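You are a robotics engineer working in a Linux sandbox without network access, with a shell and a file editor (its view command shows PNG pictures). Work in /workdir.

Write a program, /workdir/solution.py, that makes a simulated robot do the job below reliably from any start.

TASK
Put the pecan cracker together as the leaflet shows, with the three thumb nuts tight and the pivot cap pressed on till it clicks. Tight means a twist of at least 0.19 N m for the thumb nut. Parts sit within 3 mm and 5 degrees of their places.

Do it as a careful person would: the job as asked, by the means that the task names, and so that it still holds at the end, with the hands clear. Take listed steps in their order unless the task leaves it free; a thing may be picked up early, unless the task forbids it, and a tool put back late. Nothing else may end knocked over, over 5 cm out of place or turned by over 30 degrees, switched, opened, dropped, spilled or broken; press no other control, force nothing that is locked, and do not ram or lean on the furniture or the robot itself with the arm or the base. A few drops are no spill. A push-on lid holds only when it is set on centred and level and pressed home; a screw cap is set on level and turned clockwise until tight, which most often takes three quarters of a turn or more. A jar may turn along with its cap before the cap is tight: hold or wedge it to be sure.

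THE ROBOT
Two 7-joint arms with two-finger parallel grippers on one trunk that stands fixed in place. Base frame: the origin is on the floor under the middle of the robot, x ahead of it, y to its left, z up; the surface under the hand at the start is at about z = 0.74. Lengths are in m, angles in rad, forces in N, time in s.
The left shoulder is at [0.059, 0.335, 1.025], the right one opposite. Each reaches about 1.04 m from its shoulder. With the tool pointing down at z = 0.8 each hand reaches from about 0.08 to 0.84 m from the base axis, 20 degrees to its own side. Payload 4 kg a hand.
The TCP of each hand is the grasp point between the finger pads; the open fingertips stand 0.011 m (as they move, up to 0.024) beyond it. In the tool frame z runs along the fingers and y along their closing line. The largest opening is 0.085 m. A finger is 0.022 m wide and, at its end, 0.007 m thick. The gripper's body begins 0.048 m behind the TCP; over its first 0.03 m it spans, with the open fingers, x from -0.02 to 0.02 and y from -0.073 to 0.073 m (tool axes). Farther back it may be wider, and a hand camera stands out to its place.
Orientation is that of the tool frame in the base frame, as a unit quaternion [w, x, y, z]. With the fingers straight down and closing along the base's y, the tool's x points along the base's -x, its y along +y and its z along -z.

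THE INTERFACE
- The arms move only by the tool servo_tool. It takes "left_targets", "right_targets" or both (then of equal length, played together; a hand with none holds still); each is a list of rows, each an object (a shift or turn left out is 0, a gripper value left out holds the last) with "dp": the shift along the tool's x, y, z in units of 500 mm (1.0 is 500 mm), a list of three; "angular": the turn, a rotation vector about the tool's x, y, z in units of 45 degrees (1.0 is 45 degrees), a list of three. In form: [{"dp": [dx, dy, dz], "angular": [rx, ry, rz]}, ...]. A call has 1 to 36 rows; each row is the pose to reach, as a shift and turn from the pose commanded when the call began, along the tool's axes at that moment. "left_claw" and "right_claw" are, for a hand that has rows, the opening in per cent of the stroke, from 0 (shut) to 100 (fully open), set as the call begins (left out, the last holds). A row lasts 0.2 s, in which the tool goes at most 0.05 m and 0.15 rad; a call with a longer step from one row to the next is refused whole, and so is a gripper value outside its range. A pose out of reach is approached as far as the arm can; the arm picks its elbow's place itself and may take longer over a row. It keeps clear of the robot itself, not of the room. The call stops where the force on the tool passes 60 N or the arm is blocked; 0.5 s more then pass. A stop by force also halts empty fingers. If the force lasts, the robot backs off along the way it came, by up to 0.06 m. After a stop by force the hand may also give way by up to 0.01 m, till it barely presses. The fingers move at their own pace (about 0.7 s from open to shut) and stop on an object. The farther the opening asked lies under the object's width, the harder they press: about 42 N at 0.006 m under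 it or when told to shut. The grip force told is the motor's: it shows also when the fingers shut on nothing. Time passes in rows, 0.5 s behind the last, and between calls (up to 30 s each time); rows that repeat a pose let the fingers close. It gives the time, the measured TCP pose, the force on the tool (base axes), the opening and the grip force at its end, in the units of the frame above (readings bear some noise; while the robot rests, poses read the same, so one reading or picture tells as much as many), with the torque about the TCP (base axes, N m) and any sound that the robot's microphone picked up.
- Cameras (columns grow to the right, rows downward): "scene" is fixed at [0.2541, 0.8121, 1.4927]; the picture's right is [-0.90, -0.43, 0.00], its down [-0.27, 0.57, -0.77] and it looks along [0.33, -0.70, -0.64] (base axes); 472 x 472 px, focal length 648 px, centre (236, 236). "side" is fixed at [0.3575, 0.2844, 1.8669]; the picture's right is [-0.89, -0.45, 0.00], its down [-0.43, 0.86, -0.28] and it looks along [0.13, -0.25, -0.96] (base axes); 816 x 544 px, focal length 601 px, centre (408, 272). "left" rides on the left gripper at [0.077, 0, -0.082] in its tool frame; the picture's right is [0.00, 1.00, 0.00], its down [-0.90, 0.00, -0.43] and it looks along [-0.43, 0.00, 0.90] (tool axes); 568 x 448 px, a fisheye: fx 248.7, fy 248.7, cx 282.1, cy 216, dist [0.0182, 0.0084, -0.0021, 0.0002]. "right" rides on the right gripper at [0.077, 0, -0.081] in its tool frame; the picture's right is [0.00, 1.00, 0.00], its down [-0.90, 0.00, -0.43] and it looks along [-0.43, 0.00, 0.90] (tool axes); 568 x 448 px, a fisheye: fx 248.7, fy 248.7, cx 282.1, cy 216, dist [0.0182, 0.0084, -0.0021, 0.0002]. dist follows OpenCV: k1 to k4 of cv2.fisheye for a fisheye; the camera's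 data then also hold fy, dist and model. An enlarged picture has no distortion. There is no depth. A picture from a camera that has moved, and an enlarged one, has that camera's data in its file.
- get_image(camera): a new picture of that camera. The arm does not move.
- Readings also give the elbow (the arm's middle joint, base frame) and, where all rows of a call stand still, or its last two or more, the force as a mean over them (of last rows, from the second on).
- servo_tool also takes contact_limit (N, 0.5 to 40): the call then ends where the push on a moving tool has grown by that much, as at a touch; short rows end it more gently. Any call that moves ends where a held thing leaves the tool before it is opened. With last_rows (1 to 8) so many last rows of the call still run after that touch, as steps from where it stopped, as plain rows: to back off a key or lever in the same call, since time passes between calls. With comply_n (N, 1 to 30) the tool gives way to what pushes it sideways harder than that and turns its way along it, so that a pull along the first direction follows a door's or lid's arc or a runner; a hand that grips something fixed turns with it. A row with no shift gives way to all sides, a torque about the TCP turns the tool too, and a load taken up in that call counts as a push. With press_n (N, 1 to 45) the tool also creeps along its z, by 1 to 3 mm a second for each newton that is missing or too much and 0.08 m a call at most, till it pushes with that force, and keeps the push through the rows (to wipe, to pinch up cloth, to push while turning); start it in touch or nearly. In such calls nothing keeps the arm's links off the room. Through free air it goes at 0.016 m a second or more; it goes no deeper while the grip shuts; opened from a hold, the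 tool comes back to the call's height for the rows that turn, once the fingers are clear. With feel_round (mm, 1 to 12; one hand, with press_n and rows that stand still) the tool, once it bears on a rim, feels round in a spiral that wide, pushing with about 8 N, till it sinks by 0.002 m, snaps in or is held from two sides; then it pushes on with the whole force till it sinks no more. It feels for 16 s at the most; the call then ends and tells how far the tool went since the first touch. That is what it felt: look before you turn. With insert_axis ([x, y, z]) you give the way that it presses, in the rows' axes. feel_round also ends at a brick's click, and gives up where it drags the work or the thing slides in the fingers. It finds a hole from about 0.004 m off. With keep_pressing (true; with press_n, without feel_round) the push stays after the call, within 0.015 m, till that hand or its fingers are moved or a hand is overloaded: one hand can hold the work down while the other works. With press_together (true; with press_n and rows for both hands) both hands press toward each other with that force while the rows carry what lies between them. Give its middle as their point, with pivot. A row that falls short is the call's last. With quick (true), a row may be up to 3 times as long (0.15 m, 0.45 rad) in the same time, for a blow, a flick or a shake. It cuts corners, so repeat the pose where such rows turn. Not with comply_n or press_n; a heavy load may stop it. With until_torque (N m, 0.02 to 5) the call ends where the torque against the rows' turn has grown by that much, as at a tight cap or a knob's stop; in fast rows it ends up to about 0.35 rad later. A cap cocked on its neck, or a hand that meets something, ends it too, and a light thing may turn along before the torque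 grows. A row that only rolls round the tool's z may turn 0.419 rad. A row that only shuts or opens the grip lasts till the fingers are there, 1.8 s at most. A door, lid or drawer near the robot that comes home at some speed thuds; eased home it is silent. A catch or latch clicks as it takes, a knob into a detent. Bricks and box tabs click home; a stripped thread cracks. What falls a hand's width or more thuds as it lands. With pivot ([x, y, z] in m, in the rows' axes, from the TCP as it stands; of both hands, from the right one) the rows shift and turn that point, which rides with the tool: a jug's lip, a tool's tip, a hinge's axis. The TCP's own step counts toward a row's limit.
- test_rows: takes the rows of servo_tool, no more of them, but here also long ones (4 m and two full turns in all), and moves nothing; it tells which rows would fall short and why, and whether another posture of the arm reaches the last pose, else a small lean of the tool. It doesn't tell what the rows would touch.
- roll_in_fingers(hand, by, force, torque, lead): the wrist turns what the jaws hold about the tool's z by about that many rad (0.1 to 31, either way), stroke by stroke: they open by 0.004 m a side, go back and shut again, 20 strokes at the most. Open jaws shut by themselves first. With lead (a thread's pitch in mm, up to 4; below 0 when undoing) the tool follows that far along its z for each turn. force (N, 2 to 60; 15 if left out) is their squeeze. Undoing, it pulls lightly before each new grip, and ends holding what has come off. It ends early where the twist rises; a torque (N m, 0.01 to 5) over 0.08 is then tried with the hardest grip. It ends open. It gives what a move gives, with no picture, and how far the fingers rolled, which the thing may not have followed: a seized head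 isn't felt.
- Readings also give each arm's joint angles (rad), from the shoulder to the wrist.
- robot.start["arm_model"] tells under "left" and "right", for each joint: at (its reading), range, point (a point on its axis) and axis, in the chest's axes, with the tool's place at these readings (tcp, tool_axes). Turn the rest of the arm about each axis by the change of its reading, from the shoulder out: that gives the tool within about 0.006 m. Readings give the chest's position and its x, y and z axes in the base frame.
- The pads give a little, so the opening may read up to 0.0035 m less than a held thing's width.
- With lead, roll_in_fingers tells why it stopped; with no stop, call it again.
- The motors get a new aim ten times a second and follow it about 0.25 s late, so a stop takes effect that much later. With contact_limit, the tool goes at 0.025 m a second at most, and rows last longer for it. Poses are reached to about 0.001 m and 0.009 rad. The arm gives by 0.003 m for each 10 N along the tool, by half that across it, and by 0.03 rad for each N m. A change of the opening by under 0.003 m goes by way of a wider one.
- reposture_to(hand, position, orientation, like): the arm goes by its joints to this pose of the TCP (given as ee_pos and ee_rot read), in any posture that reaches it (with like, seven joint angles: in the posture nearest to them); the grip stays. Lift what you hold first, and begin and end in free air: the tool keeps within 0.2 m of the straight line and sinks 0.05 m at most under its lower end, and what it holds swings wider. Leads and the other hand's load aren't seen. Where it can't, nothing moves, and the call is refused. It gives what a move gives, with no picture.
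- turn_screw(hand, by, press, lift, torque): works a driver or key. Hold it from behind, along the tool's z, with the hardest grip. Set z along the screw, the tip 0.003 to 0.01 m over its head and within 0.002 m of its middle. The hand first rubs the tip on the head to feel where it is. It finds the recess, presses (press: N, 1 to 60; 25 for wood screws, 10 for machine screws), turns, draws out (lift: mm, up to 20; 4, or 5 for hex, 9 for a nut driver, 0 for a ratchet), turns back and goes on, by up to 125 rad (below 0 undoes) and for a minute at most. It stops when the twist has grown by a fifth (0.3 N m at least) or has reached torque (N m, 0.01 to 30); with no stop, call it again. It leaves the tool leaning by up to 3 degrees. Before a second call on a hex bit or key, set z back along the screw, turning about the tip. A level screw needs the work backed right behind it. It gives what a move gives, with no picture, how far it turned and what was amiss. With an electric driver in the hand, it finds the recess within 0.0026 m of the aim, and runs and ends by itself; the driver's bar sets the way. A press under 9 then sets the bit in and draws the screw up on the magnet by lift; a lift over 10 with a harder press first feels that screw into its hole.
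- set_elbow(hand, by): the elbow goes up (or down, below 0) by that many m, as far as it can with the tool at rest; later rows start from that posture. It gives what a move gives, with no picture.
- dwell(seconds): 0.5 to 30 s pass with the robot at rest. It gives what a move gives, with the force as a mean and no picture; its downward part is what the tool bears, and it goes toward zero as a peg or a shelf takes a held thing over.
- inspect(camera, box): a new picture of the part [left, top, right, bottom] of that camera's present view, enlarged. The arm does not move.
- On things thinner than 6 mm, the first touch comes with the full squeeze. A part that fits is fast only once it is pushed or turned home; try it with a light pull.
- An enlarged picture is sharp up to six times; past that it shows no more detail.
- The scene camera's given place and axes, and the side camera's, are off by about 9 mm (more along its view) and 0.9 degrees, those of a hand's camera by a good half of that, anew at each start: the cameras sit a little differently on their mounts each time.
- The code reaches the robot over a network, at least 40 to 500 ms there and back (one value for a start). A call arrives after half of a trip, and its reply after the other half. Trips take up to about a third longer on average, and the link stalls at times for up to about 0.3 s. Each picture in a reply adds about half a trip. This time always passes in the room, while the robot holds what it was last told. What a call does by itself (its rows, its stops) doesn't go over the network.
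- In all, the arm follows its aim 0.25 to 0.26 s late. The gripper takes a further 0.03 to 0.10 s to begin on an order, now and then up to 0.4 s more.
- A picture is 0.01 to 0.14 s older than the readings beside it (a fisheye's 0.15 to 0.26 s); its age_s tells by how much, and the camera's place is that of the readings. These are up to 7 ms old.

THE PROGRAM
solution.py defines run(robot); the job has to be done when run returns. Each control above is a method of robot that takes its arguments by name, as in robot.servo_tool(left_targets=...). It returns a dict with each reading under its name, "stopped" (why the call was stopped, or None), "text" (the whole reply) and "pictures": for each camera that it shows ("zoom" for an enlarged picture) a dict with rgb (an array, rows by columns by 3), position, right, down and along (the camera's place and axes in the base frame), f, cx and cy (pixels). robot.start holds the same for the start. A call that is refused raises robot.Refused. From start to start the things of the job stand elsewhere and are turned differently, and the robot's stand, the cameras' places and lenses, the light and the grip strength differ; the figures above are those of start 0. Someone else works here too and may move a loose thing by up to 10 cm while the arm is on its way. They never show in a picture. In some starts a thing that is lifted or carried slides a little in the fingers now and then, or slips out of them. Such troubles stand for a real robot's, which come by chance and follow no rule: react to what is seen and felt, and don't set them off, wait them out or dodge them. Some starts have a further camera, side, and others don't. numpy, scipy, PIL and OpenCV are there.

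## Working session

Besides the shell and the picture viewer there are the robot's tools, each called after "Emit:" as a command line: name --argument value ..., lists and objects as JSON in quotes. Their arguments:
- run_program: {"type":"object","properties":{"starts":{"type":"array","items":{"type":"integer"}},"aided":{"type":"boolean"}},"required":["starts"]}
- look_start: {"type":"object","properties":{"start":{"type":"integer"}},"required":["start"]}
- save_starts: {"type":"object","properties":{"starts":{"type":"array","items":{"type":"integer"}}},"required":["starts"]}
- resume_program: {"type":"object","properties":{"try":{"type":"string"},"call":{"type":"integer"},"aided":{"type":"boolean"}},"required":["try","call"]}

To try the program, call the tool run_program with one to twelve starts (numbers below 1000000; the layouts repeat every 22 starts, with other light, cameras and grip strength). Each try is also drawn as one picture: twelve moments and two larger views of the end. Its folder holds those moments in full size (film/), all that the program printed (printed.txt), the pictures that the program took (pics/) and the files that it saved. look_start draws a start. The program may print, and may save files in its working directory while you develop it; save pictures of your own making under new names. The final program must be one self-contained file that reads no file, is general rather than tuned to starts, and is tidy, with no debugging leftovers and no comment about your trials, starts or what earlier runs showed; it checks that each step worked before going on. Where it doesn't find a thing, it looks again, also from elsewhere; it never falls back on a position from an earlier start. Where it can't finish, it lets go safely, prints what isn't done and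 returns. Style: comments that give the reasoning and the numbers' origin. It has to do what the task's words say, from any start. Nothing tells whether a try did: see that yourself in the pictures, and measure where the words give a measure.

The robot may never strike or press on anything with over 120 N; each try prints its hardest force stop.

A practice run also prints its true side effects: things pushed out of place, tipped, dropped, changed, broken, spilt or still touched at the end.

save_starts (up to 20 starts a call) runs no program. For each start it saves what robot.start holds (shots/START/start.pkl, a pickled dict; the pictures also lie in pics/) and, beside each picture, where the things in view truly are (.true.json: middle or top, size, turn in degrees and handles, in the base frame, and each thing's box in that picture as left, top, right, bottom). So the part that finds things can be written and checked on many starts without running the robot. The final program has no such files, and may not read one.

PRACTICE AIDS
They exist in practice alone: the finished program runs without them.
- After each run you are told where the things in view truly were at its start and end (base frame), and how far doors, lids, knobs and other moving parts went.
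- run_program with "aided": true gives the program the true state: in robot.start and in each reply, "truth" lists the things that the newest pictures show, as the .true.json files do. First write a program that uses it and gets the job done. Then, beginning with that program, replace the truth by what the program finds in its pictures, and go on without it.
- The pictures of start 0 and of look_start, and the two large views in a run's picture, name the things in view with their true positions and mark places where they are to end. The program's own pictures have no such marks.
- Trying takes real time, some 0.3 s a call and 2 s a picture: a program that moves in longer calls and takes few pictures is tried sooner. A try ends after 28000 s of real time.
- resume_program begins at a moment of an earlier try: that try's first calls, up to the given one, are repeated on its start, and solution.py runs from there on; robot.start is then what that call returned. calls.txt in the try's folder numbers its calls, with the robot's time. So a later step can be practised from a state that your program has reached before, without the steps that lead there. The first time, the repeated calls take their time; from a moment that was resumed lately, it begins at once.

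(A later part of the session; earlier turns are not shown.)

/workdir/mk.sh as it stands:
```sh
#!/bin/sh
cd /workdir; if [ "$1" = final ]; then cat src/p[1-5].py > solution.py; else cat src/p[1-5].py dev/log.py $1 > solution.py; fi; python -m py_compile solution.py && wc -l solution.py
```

```bash
cd /workdir; cat src/p4.py
```

```text
# ---------------------------------------------------------------- planning

class Grip:
    """A way to take a part: the fingertips' middle (mm, in its frame), the hand's heading, the width held."""

    def __init__(self, tips, heading, width, cost=0.0):
        self.tips, self.heading, self.width, self.cost = np.multiply(tips, MM), heading * DEG, width * MM, cost

    def tool(self, turned, tilt):
        """The tool in the part's frame, tilted about its closing line; no corner of a pad sinks by that."""
        corner = 11 * MM * np.sin(tilt)
        return (flat(*self.tips, self.heading + turned) @ frame((-corner, 0, abs(corner)), (0, tilt, 0))
                @ DOWN @ frame((0, 0, -fingertip(self.width))))


# The first grip of each part is the one that suits its place on the bed. The others close at right angles
# to it: a part beyond the upright hand's reach can only be taken by a hand that leans toward the robot.
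GRIPS = {
    "anvil": [Grip((0, 0, 11), 0, 29.8), Grip((6, 0, 4), 90, 41.9, 3)],
    "ram": [Grip((-5, 0, 3), 0, 19.4), Grip((-32, 0, 3), 0, 19.4, 1), Grip((0, 0, 21.5), 90, 8, 4)],
    "keeper": [Grip((0, 0, 2.2), 0, 27.8), Grip((0, 0, 2.2), 90, 75.8, 1.5)],
    "lever": [Grip((27, 0, 3), 0, 11.6), Grip((62, 0, 3), 0, 11.6, 1), Grip((0, 26, 3), 90, 17.6, 3)],
    "bar": [Grip((0, 0, 2.2), 0, 18.7), Grip((0, 0, 2.2), 90, 79.6, 5)],
    "guard": [Grip((0, 0, 14), 0, 45.8), Grip((0, 0, 14), 90, 54.6, 4)],
    "nut": [Grip((0, 0, 4), 0, 25.4), Grip((0, 0, 8), 0, 25.4, 2.5)],
    "cap": [Grip((0, 0, 3), 0, 20), Grip((0, 0, 7.5), 0, 20, 3)],
    "bed": [Grip((-9.9, -12.2, 22.5), 90, 31.5), Grip((-9.9, 36.2, 22.5), 90, 31.5, 2)]}       # by a block under the keeper
# Where a part that has fallen over is taken: here the point is the middle of the faces that the pads meet.
PINCHES = {
    "anvil": [Grip((0, 0, 12.8), 0, 29.8), Grip((6, 0, 10), 90, 41.9)],
    "ram": [Grip((-32, 0, 9.7), 90, 79.9)],
    "guard": [Grip((0, 0, 18), 0, 45.8), Grip((0, 0, 38), 90, 54.6)],
    "nut": [Grip((0, 0, 10.2), 0, 25.4)],
    "cap": [Grip((0, 0, 6), 0, 20)]}
TILTS = np.array([0, 4, -4, 8, -8, 12, -12, 17, -17, 22, 28, 34, 40, 46, 52]) * DEG      # over 0 the camera rises
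RIGHTING = 65 * DEG     # a quarter turn from this tilt ends at -25 degrees, where the camera is still well over the table
HOVER = 0.06            # the hand looks from this far above where it will grip or let go
SLACK = 7 * MM          # the fingers let go by opening this much
# The tool's pose on the part, the part's poses when taken and put, and its axis that points up when it's put.
Plan = collections.namedtuple("Plan", "cost arm grip tool take put up", defaults=[np.inf] + [None] * 6)


def fingers(opening):
    return hand_shape(round(min(opening, STROKE) / MM))


def room(shape, T, things):
    return min([thing.gap(shape, T) for thing in things], default=1.0)


def awkwardness(arm, T, opening, things):
    """What speaks against a pose of the hand; infinite where it's out of reach or would touch something."""
    stretch, twist = max(arm.stretch(T), arm.stretch(raised(T, HOVER))), abs(arm.winding(T) - np.pi)
    wrist = apply(T, (0, 0, -WRIST))
    inward = T[:2, 2] @ unit((arm.shoulder - wrist)[:2])          # a tool that points back bends the wrist most
    outward = max(0, -inward) * (T[2, 2] > -0.5)                  # steep and in line with the forearm, it flips the wrist
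    if (not 0.35 < stretch < REACH or twist > np.pi - 0.3 or inward > 0.3 or outward > 0.35
            or wrist[0] < 0.22 or arm.side * wrist[1] < -0.25):
        return np.inf
    hand = fingers(opening)
    gap = room(hand, T, things)
    if gap < 0.8 * MM or apply(T, hand.corners)[:, 2].min() < TABLE + MM:
        return np.inf
    return (max(0, 1 - gap / (8 * MM)) * 3 + max(0, stretch - 0.68) * 20 + outward * 5
            + max(0, twist - 2.4) + max(0, -arm.side * wrist[1]) * 4
            + 6 * sum(norm(off[:2]) < 0.02 and norm(off[3:]) < 0.3 for off in (difference(T, F) for F in arm.shunned)))


def pinches(kind, up):
    """The holds on a fallen part: those that turn it a quarter toward upright, and dearer ones that only move it."""
    for grip, sense, tilt in itertools.product(PINCHES[kind.name], (1, -1), (RIGHTING, *TILTS)):
        line = sense * flat(0, 0, 0, grip.heading)[:3, 1].round()
        toward = np.cross(line, up)
        then = toward if tilt == RIGHTING else up
        stable = any(rest[2, :3] @ then > 0.5 for rest in kind.rests)
        if line @ up or tilt == RIGHTING and not (stable and then[2] > up[2]):
            continue
        z = -np.cos(tilt) * up - np.sin(tilt) * toward
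        tool = np.eye(4)
        tool[:3] = np.c_[np.cross(line, z), line, z, grip.tips - z * (fingertip(grip.width) - 9 * MM)]
        for side in up, then:           # the fingers keep 2 mm off the table, before and after
            low = (apply(tool, fingers(grip.width).corners) @ side).min() - (kind.shape.corners @ side).min()
            tool = shifted(tool, side * max(0, 2 * MM - low))
        yield 0 if tilt == RIGHTING else 8 + abs(tilt) / (5 * DEG), grip, tool, then


@functools.cache
def holds(name, up):
    """Each (cost, grip, the tool's pose on the part, its axis that ends up) where only the pads touch; cheapest first."""
    part = Thing(KINDS[name], np.eye(4))
    options = pinches(part.kind, np.array(up)) if up[2] < 1 else (
        (grip.cost + abs(tilt) / (5 * DEG), grip, grip.tool(turned, tilt), UP) for grip in GRIPS[name]
        for turned in (0, np.pi)[:1 + (part.kind.period > 4)] for tilt in TILTS)
    return sorted((o for o in options if part.gap(fingers(o[1].width + 4 * MM), o[2]) > MM), key=first)


def best_plan(arms, part, things, place=None):
    """The cheapest way to take a part and, if a place is given, to put it there with the same grip."""
    best = Plan()
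    ends = [(levelled(part.pose), 10 * MM)] + [(place, SLACK)] * (place is not None)
    for (cost, grip, tool, up), arm in itertools.product(holds(part.name, part.side_up), arms):
        poses = []
        for pose, slack in ends:
            if cost >= best.cost:
                break
            more, T = min(((awkwardness(arm, T @ tool, grip.width + slack, things), T)
                           for T in part.kind.alike(pose)), key=first)
            cost += more
            poses.append(T)
        if cost < best.cost:
            best = Plan(cost, arm, grip, tool, poses[0], poses[-1], up)
    return best


def free_spots(part, up, things, arm, tool):
    """Yields clear poses on the table, near enough for either hand, for a part that this arm holds so."""
    grid = sorted(itertools.product(np.arange(0.34, 0.64, 0.03), np.arange(-0.3, 0.31, 0.03)),
                  key=lambda p: np.hypot(p[0] - 0.4, p[1]))
    rest = part.shape.laid(up)
    facing = lean_and_yaw(rest @ tool @ DOWN)[1]
    for x, y in grid:
        if room(NUT, flat(x, y, TABLE), things) < 0.03:
            continue
        for winding in np.array([180, 135, 225, 90, 270, 45, 315]) * DEG:
            T = flat(x, y, TABLE, arm.bearing(np.array([x, y, 0])) + arm.side * winding - facing) @ rest
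            if room(part.shape, T, things) >= 0.03 and awkwardness(arm, T @ tool, STROKE, things) < 2:
                yield T


def route(arm, goal, things, load=None):
    """Poses that lead to the goal: up, across and down, as low as leaves room for the hand and its load.

    The load is a part's shape and its pose in the tool frame.
    """
    bodies = [(fingers(STROKE if load is None else arm.opening), np.eye(4))] + [load] * (load is not None)

    def lowest(T):
        return min(apply(T @ offset, shape.corners)[:, 2].min() for shape, offset in bodies) - TABLE

    def clear(T):
        return lowest(T) > 0.02 and all(room(shape, T @ offset, things) > 8 * MM for shape, offset in bodies)

    for front, height in itertools.product((np.inf, 0.66, 0.56), (0.05, 0.075, 0.11, 0.15)):
        a, b = (arm.drawn_in(raised(T, max(0, height - lowest(T)))) for T in (arm.aim, goal))
        back = [shifted(T, (min(0, front - T[0, 3]), 0, 0)) for T in (a, b)]        # away from the leaflet
        across = [T for T in arm.path([a, *back, b], 0.02)[len(arm.path([a], 0.02)):]]
        if all(clear(T) for T in across):
            return [a, *back, b, goal]
    raise Trouble("there is no clear way for the hand")
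```

```bash
cd /workdir; sed -n 1,420p src/p5.py
```

```text
# ---------------------------------------------------------------- the job

# The leaflet's steps: the part, its place on the bed (x, y, z in mm, yaw in degrees), and the height at which
# its underside first comes down to what it must fit over or between.
Step = collections.namedtuple("Step", "number name place entry")
STEPS = [Step(k, name, flat(x * MM, y * MM, z * MM, yaw * DEG), entry * MM) for k, (name, x, y, z, yaw, entry) in enumerate((
    ("anvil", -113, 12, 14, 0, 53), ("nut", -113, 12, 40, 0, 53), ("ram", 24, 12, 14, 0, 34),
    ("keeper", -10, 12, 34, 90, 57.7), ("nut", -10, 40, 44, 0, 57.7), ("nut", -10, -16, 44, 0, 57.7),
    ("lever", 84, -18, 14, 0, 43.3), ("cap", 84, -18, 34, 0, 43.3), ("bar", 54, 12, 34, 0, 54),
    ("guard", -60, 12, 14, 0, 21)))]
RAM_STEP, LEVER_STEP = STEPS[2], STEPS[6]
LOOSE_FIT = {"nut": 6.5 * MM, "cap": 1.5 * MM}      # how far over its seat a part stops sliding: at the thread, the catch
PITCH = 1 * MM
TIGHT = 0.19            # N m, as asked
JITTER = 0.02           # N m: the noise of a torque reading
Held = collections.namedtuple("Held", "part hold width up")     # its pose in the tool frame; its axis that was up


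class Job:
    def __init__(self, robot):
        self.arms = [Arm(robot, "left"), Arm(robot, "right")]
        self.things, self.bed = [], None
        self.busy = None        # the arm that is out over the table
        self.held = None        # what that hand holds
        self.last_seen = {}     # by name: where to begin looking for a thing that's missing
        self.dropped = set()    # the names of parts that have fallen, and so may lie any way up
        self.misses = collections.defaultdict(list)     # by name: where a part seemed to be, but couldn't be taken
        self.bed_began = None   # the bed's pose when it was first seen

    def others(self, *but):
        return [thing for thing in self.things if thing not in but]

    def fitted(self, step):
        return next((thing for thing in self.things if thing.step is step), None)

    # ------------------------------------------------------------ moving about

    def move(self, *goals, **options):
        arm = self.busy
        stopped = arm.move(*goals, **options)
        if self.held:
            part = self.held.part
            part.pose = arm.pose @ self.held.hold
            if arm.opening < self.held.width - 4 * MM:
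                self.held = None
                self.dropped.add(part.name)
                raise Trouble(f"the {part.name} slipped out of the fingers")
        return stopped

    def travel(self, arm, goal, opening=None):
        if goal is not arm.home:
            self.park(other for other in self.arms if other is not arm)
        self.busy = arm
        if arm.stuck or arm.twisted and not self.held:
            # The joints' way is known only to 0.2 m, so it begins high up and back from the leaflet.
            high = arm.drawn_in(raised(arm.aim, max(0, 0.95 - arm.aim[2, 3])))
            self.move(high, shifted(high, (min(0, 0.55 - high[0, 3]), 0, 0)), step=0.03)
            arm.straighten()
        part = self.held and self.held.part
        way = route(arm, goal, self.others(part), part and (part.shape, self.held.hold))
        stopped = self.move(*way, opening=opening, step=0.03 if part else 0.04)
        if stopped:
            arm.shunned.append(goal)
            raise Trouble(f"the {arm.name} arm was stopped on its way: {stopped}")

    def park(self, arms):
        for arm in arms:
            if norm(arm.pose[:3, 3] - arm.home[:3, 3]) > 0.01:
                self.travel(arm, arm.home)
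                self.busy = None

    def look_down(self, point, radius, winding=0.6):
        """A picture of the surroundings of a point from 0.2 m above; for a far point the hand leans."""
        arm = min(self.arms, key=lambda arm: norm(point - arm.shoulder) - 0.08 * (arm is self.busy))
        bearing = arm.bearing(point)
        for lean in np.arange(0, 41, 5) * DEG:
            T = (flat(*point[:2], TABLE, bearing) @ frame(turn=(0, -lean, 0))
                 @ flat(0, 0, 0.2, arm.side * winding) @ DOWN)
            if arm.stretch(T) < REACH and room(fingers(STROKE), T, self.things) > 0.02:
                break
        self.travel(arm, arm.drawn_in(T), STROKE)
        return arm.look(point, radius)

    # ------------------------------------------------------------ looking

    def overviews(self, aside):
        """Two rows of three pictures that take in the whole worktop."""
        views = []
        for y, order in (-0.33, -1), (0.02, 1), (0.33, -1):
            arm = self.arms[y < 0]
            for x, pitch, middle, radius in ((0.52, -14, 0.47, 0.24), (0.69 - 0.03 * (y == 0.02), 12, 0.77, 0.29))[::order]:
                self.travel(arm, arm.drawn_in(frame((x, y + aside, 1.08), (0, -pitch * DEG, 0)) @ DOWN), STROKE)
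                views.append(arm.look((middle, y + aside, TABLE), radius))
        return views

    def calibrate(self, arm):
        """Find how the camera really sits on the hand, from three views of the bed that must agree.

        The hand turns by a third of a circle between them and steps aside, or the camera's roll wouldn't show.
        """
        middle, views = self.bed.middle, []
        bearing = arm.bearing(middle)
        for winding, aside in (60, 0.07), (180, 0), (300, -0.07):
            T = flat(*middle[:2], 0.90, bearing) @ flat(0, -arm.side * aside, 0, arm.side * winding * DEG) @ DOWN
            self.travel(arm, arm.drawn_in(T), STROKE)
            views.append(arm.look(middle, 0.15))
        doubt = 10, 10, 0.05, 0.1, 0.1, 3
        for depth in 0, -0.01, 0.01:        # the bare slab first: its outline can't be mistaken for another edge
            arm.fix = frame((0, 0, depth))
            T = fit(SLAB, on_table(self.bed.pose), views, doubt, (20, 20, 14, 10, 7, 5), calibrate=True)[0]
            T, quality, _ = fit(BED, T, views, doubt, (4, 3, 2, 1, 1, 0.6), calibrate=True)
            if quality > 0.72:
                self.bed.pose, arm.calibrated = T, True
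                return
        arm.fix = np.eye(4)
        raise Trouble("the views of the bed don't agree")

    def survey(self, step, aside):
        """Find the bed and all that isn't on it yet; large things first, as they hide and mimic small ones."""
        views = self.overviews(aside)
        if not (all(arm.calibrated for arm in self.arms) and self.see_bed(views, (6, 4, 2, 1), least=0.65)):
            found = max(filter(None, (find(KINDS["bed"], [view], []) for view in views)), key=first, default=None)
            if not found:
                raise Trouble("the cracker's bed is nowhere to be seen")
            if not self.bed:
                self.bed, self.bed_began = Thing(KINDS["bed"], found[1]), on_table(found[1])
            self.move_bed(found[1])
        self.last_seen.update({thing.name: thing.middle for thing in self.things if not thing.step})
        self.things = [self.bed] + [thing for thing in self.things if thing.step or thing.name == "leaflet"]
        for arm in self.arms:
            if not arm.calibrated:
                self.calibrate(arm)
        if not self.fitted(step):
            self.see_fallen_in(step)
        wanted = ["leaflet", "tray"] + [step.name for step in STEPS]
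        for thing in self.others(self.bed):
            wanted.remove(thing.name)
        for name in sorted(wanted, key=list(KINDS).index):
            found = find(KINDS[name], views, self.things, name in self.dropped, self.misses[name])
            if found:
                self.things.append(Thing(KINDS[name], found[1]))

    def see_fallen_in(self, step):
        """A part that slipped out over its place may have dropped into it, where a search of the table can't find it."""
        if step.name in self.dropped:
            kind, place = KINDS[step.name], raised(self.place_of(step), LOOSE_FIT.get(step.name, 0))
            view = self.look_down(apply(place, kind.shape.middle), kind.shape.radius + 0.04)
            score, T = kind.settle(place, [view], cover_of(self.things), (4, 2, 1, 0.6))
            if score > 0.7:
                self.things.append(Thing(kind, T))

    def seek(self, kind):
        """Look for a missing part from close by and from two sides: where it was, round the bed, then all over."""
        points = [*apply(self.bed.pose, [(-0.08, 0, 0), (0.08, 0, 0)])]
        points += [np.array([x, y, TABLE]) for y in (-0.45, -0.22, 0, 0.22, 0.45) for x in (0.38, 0.58, 0.76)]
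        if kind.name in self.last_seen:
            points.insert(0, self.last_seen[kind.name])
        for point in points:
            found = find(kind, [self.look_down(point, 0.16, winding) for winding in (0.6, 2.6)], self.things, True)
            if found:
                self.things.append(Thing(kind, found[1]))
                self.dropped.add(kind.name)
                return self.things[-1]
        raise Trouble(f"no {kind.name} is to be seen")

    def move_bed(self, T):
        change = T @ inv(self.bed.pose)
        for thing in [self.bed] + [thing for thing in self.things if thing.step]:
            thing.pose = change @ thing.pose

    def see_bed(self, views, reaches, least=0.45):
        """Bring the bed's pose up to date; it rests on the table, whatever earlier pictures said."""
        T, quality, seen = fit(BED, on_table(self.bed.pose), views, (3, 3, 0.5, 0.1, 0.1, 1), reaches,
                               cover_of(self.others(self.bed)))
        if quality < least or seen < 0.05:
            return False
        self.move_bed(T)
        return True

    def expect_bed(self, view, reaches):
        if not self.see_bed([view], reaches):
            raise Trouble("the bed isn't where it was")

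    def see_loose(self, part, view):
        """Measure where a part lies, and which way up if it may have fallen."""
        kind, others = part.kind, self.others(part)
        score, pose = kind.settle(part.pose, [view], cover_of(others), (6, 4, 2, 1, 0.6))
        rival = part.name in self.dropped and find(kind, [view], others, fallen=True)
        if rival and rival[0] > score + 0.03:
            score, pose = rival
        if score < 0.45:
            self.misses[part.name].append(part.middle)
            raise Trouble(f"the {part.name} isn't where it was")
        if not kind.period and pose[:3, 2] @ part.pose[:3, 2] > np.cos(DEG):        # a round part has no heading
            pose[:3, :3] = part.pose[:3, :3]
        part.pose = levelled(pose)

    def see_held(self, view):
        """Measure how the part lies in the fingers. It can slide and tip between the pads, not across them.

        Depth shows poorly in one picture, so the last hold is trusted while it fits, and slid ones are tried only then.
        """
        part, hold, width, _ = self.held
        pads = frame((0, 0, fingertip(width) - 6 * MM))

        def tried(T):
            T, quality, _ = fit(part.shape, T, [view], (2, 0.7, 0.7, 0.7, 3, 0.7), (2.5, 1.5, 1, 0.6, 0.4), axes=view.tool[:3, :3])
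            return quality, T

        quality, T = tried(view.tool @ hold)
        # A slide down the pads looks like a shift along the tool's x, and is the likelier past a grip's usual 1.2 mm.
        middle, forth = apply(T, part.shape.middle), view.tool[:3, 0]
        excess, sight = (middle - apply(view.tool @ hold, part.shape.middle)) @ forth - 1.2 * MM, middle - view.pose[:3, 3]
        if excess > 0:
            quality, T = tried(shifted(T, -sight * excess / (sight @ forth)))
        if quality < 0.8:
            slides = itertools.product((0, -4, 4), (0, 3, 6), (0, -7, 7, -15, 15))
            slid = max((tried(view.tool @ pads @ frame((x * MM, 0, z * MM), (0, tip * DEG, 0)) @ inv(pads) @ hold)
                        for x, z, tip in slides), key=first)
            if slid[0] > quality + 0.1:
                quality, T = tried(slid[1])
        if quality > 0.5:
            part.pose, self.held = T, self.held._replace(hold=inv(view.tool) @ T)
        return quality > 0.5

    # ------------------------------------------------------------ taking and putting

    def plan(self, part, place):
        """How to bring a part to its place, or else to a free spot from which that is easier; and which it is.

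        Without a place, any free spot will do. A fallen part always goes to a free spot, turned on the way.
        """
        things, direct = self.others(part), Plan()
        if place is not None and part.side_up[2] == 1:
            direct = best_plan(self.arms, part, things, place)
        if direct.cost > 5.5:       # about what it's worth to set a part down and take it anew
            pick, spots = best_plan(self.arms, part, things), []
            if pick.arm is None:
                self.misses[part.name].append(part.middle)
                raise Trouble(f"neither hand can get at the {part.name}")
            for spot in free_spots(part, pick.up, things + self.reserved(), pick.arm, pick.tool):
                then = best_plan(self.arms, Thing(part.kind, spot), things, place if pick.up[2] == 1 else None).cost
                spots.append((then, spot))
                if then < 3 or len(spots) >= (7 if min(spots, key=first)[0] < 8 else 40):
                    break
            then, spot = min(spots, key=first, default=(np.inf, None))
            if then + 2.5 < direct.cost:
                return pick._replace(put=spot), False
        if direct.arm is None:
            raise Trouble(f"no grip will bring the {part.name} to its place")
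        return direct, True

    def take(self, part, place):
        """Grip the part, after a look from close above. Returns the pose it is to get, and whether that's the place."""
        for _ in range(4):
            plan, direct = self.plan(part, place)
            part.pose = plan.take
            self.travel(plan.arm, raised(plan.take @ plan.tool, HOVER), STROKE)
            self.see_loose(part, plan.arm.look(part.middle, part.shape.radius + 0.02))
            change = difference(part.pose, plan.take)
            if norm(change[:3]) < 8 * MM and norm(change[3:]) < 8 * DEG:
                self.grasp(part, part.pose @ plan.tool, plan.grip.width)
                return plan.put, direct
        raise Trouble(f"the {part.name} won't hold still")

    def grasp(self, part, take, width):
        """Come down from above, as wide open as there is room for, and close the fingers."""
        arm, things = self.busy, self.others(part)
        more = next((more for more in (18, 14) if room(fingers(width + more * MM), take, things) > 3 * MM), 10)
        self.move(raised(take, HOVER), raised(take, 0.04), opening=width + more * MM, rest=0)
        if self.move(take, step=4 * MM, contact_limit=8):
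            arm.shunned.append(take)
            raise Trouble(f"the fingers were stopped on the way to the {part.name}")
        arm.grip(0)
        if abs(arm.opening - width) > 3.5 * MM:
            raise Trouble(f"the fingers didn't close on the {part.name}")
        missed = apply(inv(take), arm.pose[:3, 3]) * (1, 0, 1)        # along y the closing fingers centre the part
        self.held = Held(part, frame(-missed) @ inv(take) @ part.pose, arm.opening, part.side_up)

    def let_go(self):
        arm, self.held = self.busy, None
        arm.grip(arm.opening + SLACK + MM)
        arm.move(arm.drawn_in(raised(arm.aim, HOVER)))

    def look_at_held(self):
        part = self.held.part
        middle = (part.pose[:3, 3] + self.busy.pose[:3, 3]) / 2
        return self.busy.look(middle, min(part.shape.radius, 0.05) + 0.03)

    def set_down(self, spot):
        part = self.held.part
        self.travel(self.busy, raised(spot, 0.04) @ inv(self.held.hold))
        self.see_held(self.look_at_held())
        goal = spot @ inv(self.held.hold)
        self.move(raised(goal, 15 * MM), rest=0)
        self.move(raised(goal, -MM), step=1.5 * MM, contact_limit=5)
        self.let_go()
        part.pose = spot

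    # ------------------------------------------------------------ making room for the lever

    def site(self):
        """Where the bed must go for the lever's handle to clear the leaflet; None if it does so already.

        Shift and turn share the work, so that they stay under the task's 5 cm and 30 degrees if they can.
        """
        leaflet, tray = ([thing for thing in self.things if thing.name == name] for name in ("leaflet", "tray"))
        if self.fitted(LEVER_STEP) or room(LEVER, self.bed.pose @ LEVER_STEP.place, leaflet) > 4 * MM:
            return None
        moves = itertools.product(range(-102, 1, 3), (0, -20, 20), range(-24, 25, 4))
        for x, y, yaw in sorted(moves, key=lambda m: (np.hypot(m[0], m[1]) / 45) ** 4 + (m[2] / 24) ** 4):
            T = nudged(self.bed_began, np.array([x * MM, y * MM, 0, 0, 0, yaw * DEG]))
            if room(LEVER, T @ LEVER_STEP.place, leaflet) > 9 * MM and room(BED, T, leaflet + tray) > 9 * MM:
                return T
        return None

    def reserved(self):
        """Stand-ins for what will yet take up room on the table: the lever's handle, and the bed if it's to move."""
        site = self.site()
        lever = Thing(KINDS["lever"], raised((self.bed.pose if site is None else site) @ LEVER_STEP.place, -14 * MM))
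        return [lever] if site is None else [lever, Thing(self.bed.kind, site)]

    def make_room(self):
        for _ in range(4):
            reserved, site = self.reserved(), self.site()
            for part in self.others(self.bed):
                if part.name in GRIPS and not part.step and room(
                        part.shape, part.pose, [thing for thing in reserved if thing.kind is not part.kind]) < 0.02:
                    self.set_down(self.take(part, None)[0])
            if site is None:
                return
            self.drag_bed(site)
        raise Trouble("the bed can't be drawn back from the leaflet")

    def drag_bed(self, site):
        bed = self.bed
        plan = best_plan(self.arms, bed, [thing for thing in self.others(bed) if not thing.step], site)
        if plan.arm is None:
            raise Trouble("neither hand can get at the bed")
        self.travel(plan.arm, raised(plan.take @ plan.tool, HOVER), STROKE)
        self.expect_bed(plan.arm.look(bed.middle, 0.12), (5, 3, 2, 1))
        self.grasp(bed, bed.pose @ plan.tool, plan.grip.width)
        hold, self.held = self.held.hold, None      # it's never to be lifted
        self.move(site @ inv(hold), step=2 * MM, contact_limit=40)
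        self.move_bed(plan.arm.pose @ hold)
        self.let_go()
        plan.arm.grip(STROKE)
        self.expect_bed(plan.arm.look(bed.middle, 0.12), (14, 10, 6, 4, 2, 1))

    # ------------------------------------------------------------ fitting

    def place_of(self, step):
        """Where a part belongs; the bar follows the two pins as they stand."""
        if step.name != "bar":
            return self.bed.pose @ step.place
        a, b = self.fitted(RAM_STEP).pose[:3, 3], apply(self.fitted(LEVER_STEP).pose, (0, 30 * MM, 0))
        return flat(*(a + b)[:2] / 2, self.bed.pose[2, 3] + step.place[2, 3], np.arctan2(*(b - a)[1::-1]))

    def insert(self, step, put):
        """Hold the part over its place, line it up by what one picture shows of both, and lower it by feel."""
        arm, part = self.busy, self.held.part
        turn = flat(0, 0, 0, lean_and_yaw(inv(self.place_of(step)) @ put)[1])      # which of its like poses
        turn = min(part.kind.alike(np.eye(4)), key=lambda T: norm(T - turn)) if part.kind.period else turn
        entry, end = step.entry - step.place[2, 3], LOOSE_FIT.get(step.name, 0)

        def tool(height):
            return raised(self.place_of(step) @ turn, height) @ inv(self.held.hold)

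        def look(view, reaches):
            if not self.see_held(view):
                raise Trouble(f"the {part.name} can't be made out in the fingers")
            self.expect_bed(view, reaches)
            if room(fingers(arm.opening), tool(end), self.others(part)) < 0 or arm.stretch(tool(entry)) > REACH + 8 * MM:
                raise Trouble(f"the {part.name} has slid too far in the fingers")

        self.travel(arm, tool(0.072 - step.place[2, 3]))        # 14 mm over the highest stud
        look(arm.look((part.middle + self.place_of(step)[:3, 3]) / 2, 0.09), (5, 3, 2, 1))
        # An error of depth shows as one along the tool's x, so further tries go that way first.
        for aside in (0, 0), (0, 0), (1.2, 0), (-1.2, 0), (0, 1), (0, -1), (2.4, 0), (-2.4, 0):
            self.move(tool(entry + 5 * MM), step=0.015)
            look(self.look_at_held(), (2, 1, 0.6, 0.4))
            offset = arm.pose[:3, :3] @ np.r_[aside, 0] * MM
            self.move(*(shifted(tool(h), offset) for h in (entry + 3 * MM, end - 1.5 * MM)), step=1.5 * MM, contact_limit=10)
            height = part.pose[2, 3] - self.place_of(step)[2, 3]
            if height < end + 2.8 * MM:         # whatever it can catch on lies 5 mm or more higher
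                return
            if 1.5 * MM < height - entry < 8 * MM:      # caught where nothing stands: it's farther along the line of sight
                sight = part.middle - apply(arm.pose, arm.mount[:3, 3])
                self.held = self.held._replace(hold=inv(arm.pose) @ shifted(part.pose, sight * (entry - height) / sight[2]))
            self.move(raised(arm.aim, max(0, entry - height) + 4 * MM), step=4 * MM, rest=0)
        raise Trouble(f"the {part.name} won't go onto its place")

    def press_cap(self):
        """Push the cap home, and try it with a light pull.

        The arm yields some 0.8 mm a newton, so the push aims deep enough that the force is what ends it.
        """
        arm = self.busy
        for force in 18, 26, 34:
            self.move(raised(arm.aim, -0.025 - force * MM), step=1.5 * MM, contact_limit=force)
            if self.move(raised(arm.aim, 8 * MM), step=0.5 * MM, contact_limit=3):
                return
        raise Trouble("the cap doesn't click on")

    def strokes(self, nut, seat):
        """The arm that has most room to turn this nut, and its poses over one stroke, clockwise."""
        things, grip, options = self.others(nut), GRIPS["nut"][0], []
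        for arm, tilt in itertools.product(sorted(self.arms, key=lambda arm: arm is not self.busy), TILTS[:9]):
            yaws = arm.bearing(seat) + arm.side * np.arange(22.5, 340, 15)[::-arm.side] * DEG
            poses = [flat(*seat, yaw) @ grip.tool(0, tilt) for yaw in yaws]
            free = [awkwardness(arm, T, grip.width + SLACK, things) < np.inf for T in poses]
            for count in range(13, 3, -1):          # half a turn if it can be, an eighth at least
                starts = [k for k in range(len(free)) if sum(free[k:k + count]) == count]
                if starts:
                    k = min(starts, key=lambda k: abs(k + count / 2 - len(free) / 2))
                    options.append((count - abs(tilt) / (4 * DEG) + 2 * (arm is self.busy), arm, poses[k:k + count]))
                    break
            if options and options[-1][0] == 15:
```

```bash
cd /workdir; sed -n 421,900p src/p5.py
```

```text
                break
        if not options:
            raise Trouble("neither hand has room to turn the nut")
        return max(options, key=first)[1:]

    def tighten(self, nut):
        """Run the nut down in quick strokes; from its seat on, turn it in small steps and read the twist at each.

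        The fingers slip round a nut that is tight, so even the hardest grip doesn't strip the thread.
        """
        seat, width = self.place_of(nut.step)[:3, 3], GRIPS["nut"][0].width
        arm, stroke = self.strokes(nut, seat)
        self.travel(arm, raised(stroke[0], HOVER), width + SLACK + MM)
        self.expect_bed(arm.look(seat, 0.06), (4, 2, 1, 0.6))
        stroke = [shifted(T, self.place_of(nut.step)[:3, 3] - seat) for T in stroke]
        seat = self.place_of(nut.step)[:3, 3]
        if self.move(stroke[0], step=4 * MM, contact_limit=8):
            raise Trouble("the fingers met something on the way to the nut")
        down = [raised(T, -PITCH * k / 24) for k, T in enumerate(stroke)]        # the hand follows the thread
        turns, seated, twists = 0, False, []
        while turns < 11:           # the thread has six and a half
            arm.grip(0)
            if abs(arm.opening - width) > 3 * MM:
                break
            if seated:      # two of the nut's twelve flats: as each passes the pads, the twist rises to a peak
                twists.append(self.wring(arm.path(down[:5], 0.01, 7.6 * DEG), seat))
                seated = twists[-1] > TIGHT - 2.5 * JITTER
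                if twists[-1] > TIGHT + 4.5 * JITTER or sum(twist > TIGHT + JITTER for twist in twists[-5:]) >= 3:
                    return self.let_go()
            else:
                seated = arm.play(arm.path(down, 0.01), until_torque=TIGHT - 2 * JITTER) or turns > 7
            if arm.stuck:
                raise Trouble("the arm can't follow the nut round")
            done = int(np.argmin([norm(difference(T, arm.aim)[3:]) for T in stroke]))
            turns += max(done, 2) / 24
            arm.play([arm.aim] * 2 + arm.path(stroke[done::-1], 0.01), width + SLACK + MM)
        else:
            arm.grip(0)     # a nut that hasn't caught its thread comes off with a light pull, to be set on anew
            if arm.move(raised(arm.aim, 0.02), step=MM, contact_limit=3):
                raise Trouble("the nut doesn't get tight")
            self.held = Held(nut, inv(stroke[0]) @ raised(self.place_of(nut.step), LOOSE_FIT["nut"]), arm.opening, UP)
        nut.step = None
        self.dropped.add("nut")
        raise Trouble("the nut isn't on its thread")

    def wring(self, poses, axis):
        """Turn through the poses, one to a call, since a twist soon relaxes. Returns the highest twist about the axis."""
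        arm, highest = self.busy, 0
        for T in poses:
            arm.play([T])
            highest = max(highest, arm.torque[2] + np.cross(arm.pose[:3, 3] - axis, arm.force)[2])
            if highest > TIGHT + 4.5 * JITTER:
                break
        return highest

    def see_fitted(self, part, view):
        """Measure a part that should lie on its seat. Returns how far its middle is from its place; infinite if unseen."""
        self.see_bed([view], (3, 2, 1, 0.6))
        place = min(part.kind.alike(self.place_of(part.step)), key=lambda T: norm(difference(T, part.pose)[3:]))
        start = flat(*part.pose[:2, 3], place[2, 3], lean_and_yaw(part.pose)[1])
        T, quality, _ = fit(part.shape, start, [view], (2, 2, 0.3, 0.5, 0.5, 3), (6, 4, 2, 1, 0.6),
                            cover_of(self.others(part)))
        if quality < 0.6 or part.kind.apart(T, place)[1] > (15 if part.name == "lever" else 4.5) * DEG:
            return np.inf
        part.pose = levelled(T)
        return norm(part.middle - apply(place, part.shape.middle))

    def check(self, part, there=False):
        """See that a part sits at its place, from where the hand is if it's there, else or if need be from elsewhere.

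        The ram slides and the lever swings: half the error allowed is reason enough to set them right.
        """
        middle, radius = apply(self.place_of(part.step), part.shape.middle), part.shape.radius + 0.03
        if there:
            self.busy.grip(STROKE)
        for winding in [None] * there + [0.6, 2.6, 4.2]:
            off = self.see_fitted(part, self.look_down(middle, radius, winding) if winding else self.busy.look(middle, radius))
            if part.name in ("ram", "lever") and 1.5 * MM < off < np.inf and winding != 4.2:
                self.shove(part)
            elif off < 2.7 * MM:
                return
        if off == np.inf and not any(self.fitted(step) for step in STEPS[part.step.number + 1:]):
            part.step = None
            self.dropped.add(part.name)
        raise Trouble(f"the {part.name} doesn't sit at its place")

    def shove(self, part):
        plan = best_plan(self.arms, part, self.others(part), self.place_of(part.step))
        if plan.arm:
            self.travel(plan.arm, raised(plan.take @ plan.tool, HOVER), STROKE)
            self.grasp(part, plan.take @ plan.tool, plan.grip.width)
            self.move(plan.put @ plan.tool, step=MM, contact_limit=10)
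            self.let_go()

    def fetch(self, step):
        """Get the step's part into a hand that can bring it to its place. Returns the pose it is to get there."""
        kind, place = KINDS[step.name], self.place_of(step)
        loose = [thing for thing in self.things if thing.kind is kind and not thing.step]
        part = min(loose, key=lambda thing: norm(thing.middle - place[:3, 3])) if loose else self.seek(kind)
        for _ in range(6):          # at worst it's drawn near, turned twice and taken anew
            put, direct = self.take(part, place)
            if direct:
                return put
            self.set_down(put)
        raise Trouble(f"no grip will bring the {part.name} to its place")

    def mount(self, step):
        """Do one step of the leaflet. Nut and cap are tried by feel, the other parts by eye."""
        part, fresh = self.fitted(step), not self.fitted(step)
        if fresh:
            if step.name == "lever":
                self.make_room()
            if step.name == "bar":      # its pins may have moved while the cap went on
                self.check(self.fitted(LEVER_STEP))
                self.check(self.fitted(RAM_STEP))
            self.insert(step, self.fetch(step))
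            part = self.held.part
            if step.name == "cap":
                self.press_cap()
            self.let_go()
            part.step = step
        if step.name in ("nut", "cap"):
            part.pose = self.place_of(step)
            if step.name == "nut":
                self.tighten(part)
        else:
            self.check(part, there=fresh)
        if step.name == "bar":          # through it, the lever now sets the ram
            self.check(self.fitted(LEVER_STEP))

    def clear_hand(self):
        """Lay down what the hand holds, and bring it up."""
        if self.held:
            part, hold, _, up = self.held
            things = self.others(part) + self.reserved()
            spot = next(free_spots(part, up, things, self.busy, inv(hold)), None)
            if spot is None:
                raise Trouble(f"there is no room to lay the {part.name} down")
            self.set_down(spot)
        elif self.busy:
            self.let_go()


def run(robot):
    """After any trouble the hand is cleared and the table looked over anew; a step gets eight tries."""
    job, steps, failures = Job(robot), list(STEPS), 0
    while failures < 11:            # the last three only serve to get the hands clear
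        try:
            job.clear_hand()
            if steps and failures < 8:
                job.survey(steps[0], aside=(0, 0.04, -0.04)[failures % 3])
                while steps:
                    job.mount(steps[0])
                    steps, failures = steps[1:], 0
            job.park(job.arms)
            break
        except (Trouble, robot.Refused) as trouble:
            print(f"Trouble: {trouble}.")
            failures += 1
    print("Not done: " + ", ".join(step.name for step in steps) + "." if steps else "The cracker is assembled.")
```

```bash
cd /workdir; cat dev/log.py; cat dev/resume.py; cat dev/lg.sh; cat dev/sum.py; ls runs | tail -12; ls runs/027_start315 runs/027_start315/film | head -40
```

```text
# ================= development wrapper (not part of the final program)
import pickle as _pk, time as _time, traceback as _tb, sys as _sys
_L=open('log.txt','w',buffering=1); _R={'views':[],'fits':[]}; _t0=_time.time(); _S={'truth':[]}
np.set_printoptions(precision=2,suppress=True,linewidth=250)
def _log(*a): print('%4.0f'%(_time.time()-_t0),*a,file=_L)
_KN={'bed':('bed',(0,0),0),'block':('anvil',(-6,0),0),'ram':('ram',(32,0),0),'plate':('keeper',(0,0),90),'lever':('lever',(-71.5,-13),0),'bar':('bar',(0,0),0),'guard':('guard',(0,0),0),'nut':('nut',(0,0),0),'cap':('cap',(0,0),0),'tray':('tray',(0,0),0)}
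def _name(shape): return next((k.name for k in KINDS.values() if k.shape is shape),'?')
def _truth(name,T,tr):
    c=[]
    for t in tr or []:
        k=t['name'].split()[-1]
        if k in _KN and _KN[k][0]==name:
            _,o,y=_KN[k]; c.append((flat(*t['centre'][:2],t['foot_top_z'][0],t['yaw']*DEG)@flat(o[0]*MM,o[1]*MM,0,y*DEG),t.get('tilt')))
    if not c: return ''
    X,tilt=min(c,key=lambda c:norm(c[0][:3,3]-T[:3,3])); d=difference(levelled(T),X); p=KINDS[name].period
    return 'err %s yaw %.0f truetilt %s'%(d[:3]*1e3,wrap(d[5]*2*np.pi/p)*p/2/np.pi/DEG if p else 0,tilt)
_read=Arm.read
def _r(s,reply):
    _read(s,reply)
    if 'truth' in reply: _S['truth']=reply['truth']
Arm.read=_r
_play=Arm.play
def _p(s,poses,opening=None,**o):
    goal=poses[-1]; r=_play(s,poses,opening,**o); d=difference(s.pose,goal); x=s.reply
    if 'quiet' in _S and not r and not x.get('heard'): _S['quiet'].append(round(s.torque[2]*100)); return r
    _log('  play',s.name[0],len(poses),'t=%.0f'%x['t'],'goal',np.round(goal[:3,3]*1e3,1),'off',d[:3]*1e3,'%.1f'%(norm(d[3:])/DEG),'open %.1f G%.0f'%(s.opening*1e3,x[s.name+'_grip_force']),'F',s.force,'M',np.array(x[s.name+'_ft_torque']),'q567 %.1f %.1f %.1f'%tuple(s.joints[4:]),' '.join('%s=%s'%(k[:5],v) for k,v in o.items()),'STOP '+r.replace('stopped in ','').replace('the ','')[:60] if r else '',{k:v for k,v in x.items() if 'sound' in k or 'heard' in k} or '')
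    if r and not('torque grew' in r or 'changed by as much' in r) or 'sound' in x['text']: _log('     TEXT',' | '.join(l for l in x['text'].split('\n') if not l.startswith(('left_','right_','chest','t:','truth')))[:500])
    return r
Arm.play=_p
_vi=View.__init__
def _v(s,picture,arm):
    _vi(s,picture,arm); s.n=len(_R['views'])
    _R['views'].append(dict({k:v for k,v in picture.items() if k!='rgb'},png=cv2.imencode('.png',picture['rgb'])[1].tobytes() if _KEEP else None,arm=arm.name,tool=arm.pose,mount=arm.mount,fix=arm.fix,opening=arm.opening))
    _log('  view',s.n,arm.name[0],'f %.0f'%s.f)
View.__init__=_v
_look=Arm.look
class _Spy:
    def __init__(s,r): s.r=r
    def __getattr__(s,k):
        v=getattr(s.r,k)
        if k not in('inspect','servo_tool'): return v
        def f(**a):
            _S['calls']=_S.get('calls',0)+1; x=v(**a)
            if k=='inspect': _S['truth']=x.get('truth')
            return x
        return f
_fit=fit
def fit(shape,T,views,doubt,reaches,things=(),axes=np.eye(3),calibrate=False):
    r=_fit(shape,T,views,doubt,reaches,things,axes,calibrate); f=_sys._getframe(1); who=[]
    while f: who.append(f.f_code.co_name); f=f.f_back
    if 'find' not in who:
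        n=_name(shape); d=difference(r[0],T); tag=next(w for w in who if w not in('rate','settle','<genexpr>','tried'))
        _R['fits'].append(dict(tag=tag,name=n,T0=T,T=r[0],q=r[1],seen=r[2],views=[v.n for v in views],fix=views[0].arm.fix,things=[(_name(s),X) for s,X in things],truth=_S['truth'],doubt=doubt,reaches=reaches,axes=axes))
        if not(tag=='see_held' and who[1]=='<genexpr>'): _log('  fit#%d'%(len(_R['fits'])-1),tag,n,'v',[v.n for v in views],'q %.2f seen %.2f'%r[1:],'moved',d[:3]*1e3,d[3:]/DEG,'lean %.1f'%(norm(lean_and_yaw(r[0])[0])/DEG),_truth(n,r[0],_S['truth']))
    return r
_find=find
def find(kind,views,*a,**k):
    r=_find(kind,views,*a,**k); _log(' find',kind.name,r and ('%.2f'%r[0],apply(r[1],kind.shape.middle)*1e3,'%.0f'%(lean_and_yaw(r[1])[1]/DEG)),r and _truth(kind.name,r[1],_S.get('start')) or ''); return r
_plan=Job.plan
def _pl(s,part,place):
    p,d=_plan(s,part,place); _log('PLAN',part.name,p.arm.name,'grip',(GRIPS[part.name]+PINCHES.get(part.name,[])).index(p.grip),'tilt %.0f cost %.1f'%(np.arccos(min(1,-(p.take@p.tool)[2,2]))/DEG,p.cost),'direct' if d else 'staged'); return p,d
Job.plan=_pl
def _wrap(n):
    f=getattr(Job,n)
    def g(s,*a,**k):
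        _log(n.upper(),*[getattr(x,'name','') for x in a],'call',_S.get('calls'))
        _R.setdefault('states',{})[_S.get('calls')]=dict(things=[(t.name,t.pose.tolist(),t.step and [x is t.step for x in STEPS].index(True)) for t in s.things],arms=[(r.fix.tolist(),r.mount.tolist(),r.aim.tolist(),r.doubt.tolist(),r.calibrated) for r in s.arms],busy=s.busy and s.busy.name,held=s.held and (s.things.index(s.held.part),s.held.hold.tolist(),s.held.width))
        try: return f(s,*a,**k)
        except Trouble as e:
            if not getattr(e,'told',0): _log('TROUBLE',e); e.told=1
            raise
    setattr(Job,n,g)
for _n in ('mount','insert','tighten','check','set_down','seek','calibrate','survey','clear_hand','press_cap','shove','see_fallen_in','drag_bed'):
    if hasattr(Job,_n): _wrap(_n)
_wr=Job.wring
def _w(s,poses,axis):
    _S['quiet']=[]; r=_wr(s,poses,axis); _log('WRING %.2f'%r,_S.pop('quiet')); return r
Job.wring=_w
_st=Arm.straighten
def _s(s):
    q=np.array(s.joints); p=s.pose[:3,3]; _st(s); _log('STRAIGHTEN',s.name,q,p,np.array(s.joints),s.reply['stopped'])
Arm.straighten=_s
_KEEP=True
_run=run
def run(robot):
    _S['start']=robot.start.get('truth')
    try: _run(_Spy(robot)); _log('END')
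    except Exception: _log(_tb.format_exc()); print(_tb.format_exc()[-400:])
    finally: _pk.dump(_R,open('rec.pkl','wb')); _L.close()
# python dev/resume.py 019_start222 CALL body.py : solution.py that rebuilds the Job as it was at that call and runs body(job, robot)
import sys,pickle,os
st=pickle.load(open('/workdir/runs/%s/rec.pkl'%sys.argv[1],'rb'))['states'][int(sys.argv[2])]
open('/workdir/out/res.py','w').write('''
_ST=%r
def _run(robot):
    start=dict(robot.start); start.setdefault('arm_model',{n:{'point':[[0.059,s*0.335,0],[0,0,0]]} for n,s in(('left',1),('right',-1))})
    start['pictures']={n:robot.get_image(camera=n)['pictures'][n] for n in('left','right')}
    class P:
        def __getattr__(s,k): return start if k=='start' else getattr(robot,k)
    job=Job(P())
    for a,(fix,mount,aim,doubt,cal) in zip(job.arms,_ST['arms']): a.fix,a.mounts,a.aim,a.doubt,a.calibrated=np.array(fix),[np.array(mount)],np.array(aim),np.array(doubt),cal
    for n,T,k in _ST['things']:
        t=Thing(KINDS[n],np.array(T)); t.step=None if k is None else STEPS[k]; job.things.append(t)
    job.bed=job.things[0]; job.busy=next((a for a in job.arms if a.name==_ST['busy']),None)
    if _ST['held']: k,h,w=_ST['held']; job.held=Held(job.things[k],np.array(h),w)
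    body(job,robot)
'''%st+open(sys.argv[3]).read())
os.system('/workdir/mk.sh out/res.py')
#!/bin/sh
# condensed log
sed -e 's/np.float64//g' -e 's/array//g' -e 's/  */ /g' -e 's/\[ /[/g' -e 's/ \]/]/g' -e 's/ truetilt 0//' $1/log.txt | grep -v ' view '
# one short summary per run: python dev/sum.py 019
import sys,glob,re
for d in sorted(glob.glob('/workdir/runs/%s*'%sys.argv[1]),key=lambda d:int(d.split('start')[1])):
    try: L=open(d+'/log.txt').read().split('\n')
    except Exception: print(d,'no log'); continue
    n=int(d.split('start')[1]); o='%d(L%d)'%(n,n%22); G=set()
    for l in L:
        w=l.split()
        if len(w)<2: continue
        if w[1]=='MOUNT': o+=' |'+w[2][:3]
        elif w[1]=='PLAN': o+=' %s%s/%s%s'%(w[3][0],w[5],w[7],'>' if 'staged' in l else '')
        elif w[1]=='TROUBLE': o+=' !!%s[%s]'%(w[0],' '.join(w[2:]).replace('the ','').replace('was stopped on its way','')[:60])
        elif w[1]=='SURVEY' and len(o)>12: o+=' S'
        elif w[1] in('SEEK','SHOVE','END'): o+=' '+w[1]+(w[0] if w[1]=='END' else '')
        elif w[1]=='STRAIGHTEN': o+=' ^'
        elif w[1]=='WRING': o+=' w'+w[2][2:]
        elif w[1]=='find' and 'None' in l and 'bed' not in l: o+=' no-'+w[2]
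        elif w[1]=='play':
            if 'conta=10' in l: o+=' i'
            m=re.search(r"'heard': '([^']*)'",l)
            if m: o+=' <%s>'%m.group(1)
            m=re.search(r' G(\d+)',l)
            if m: G.add(int(m.group(1)))
        elif 'Error' in l: o+=' ERR '+l[:150]
    print(o,'G%d'%max(G,default=0))
026_start318
026_start319
026_start320
026_start321
026_start322
026_start323
027_start315
027_start327
027_start328
027_start336
027_start337
027_start359
runs/027_start315:
calls.txt
film
film.png
log.txt
pics
printed.txt
rec.pkl
solution.py

runs/027_start315/film:
00_0s.png
01_42s.png
02_110s.png
03_150s.png
04_228s.png
05_324s.png
06_463s.png
07_642s.png
08_890s.png
09_1057s.png
10_1246s.png
11_1384s.png
```

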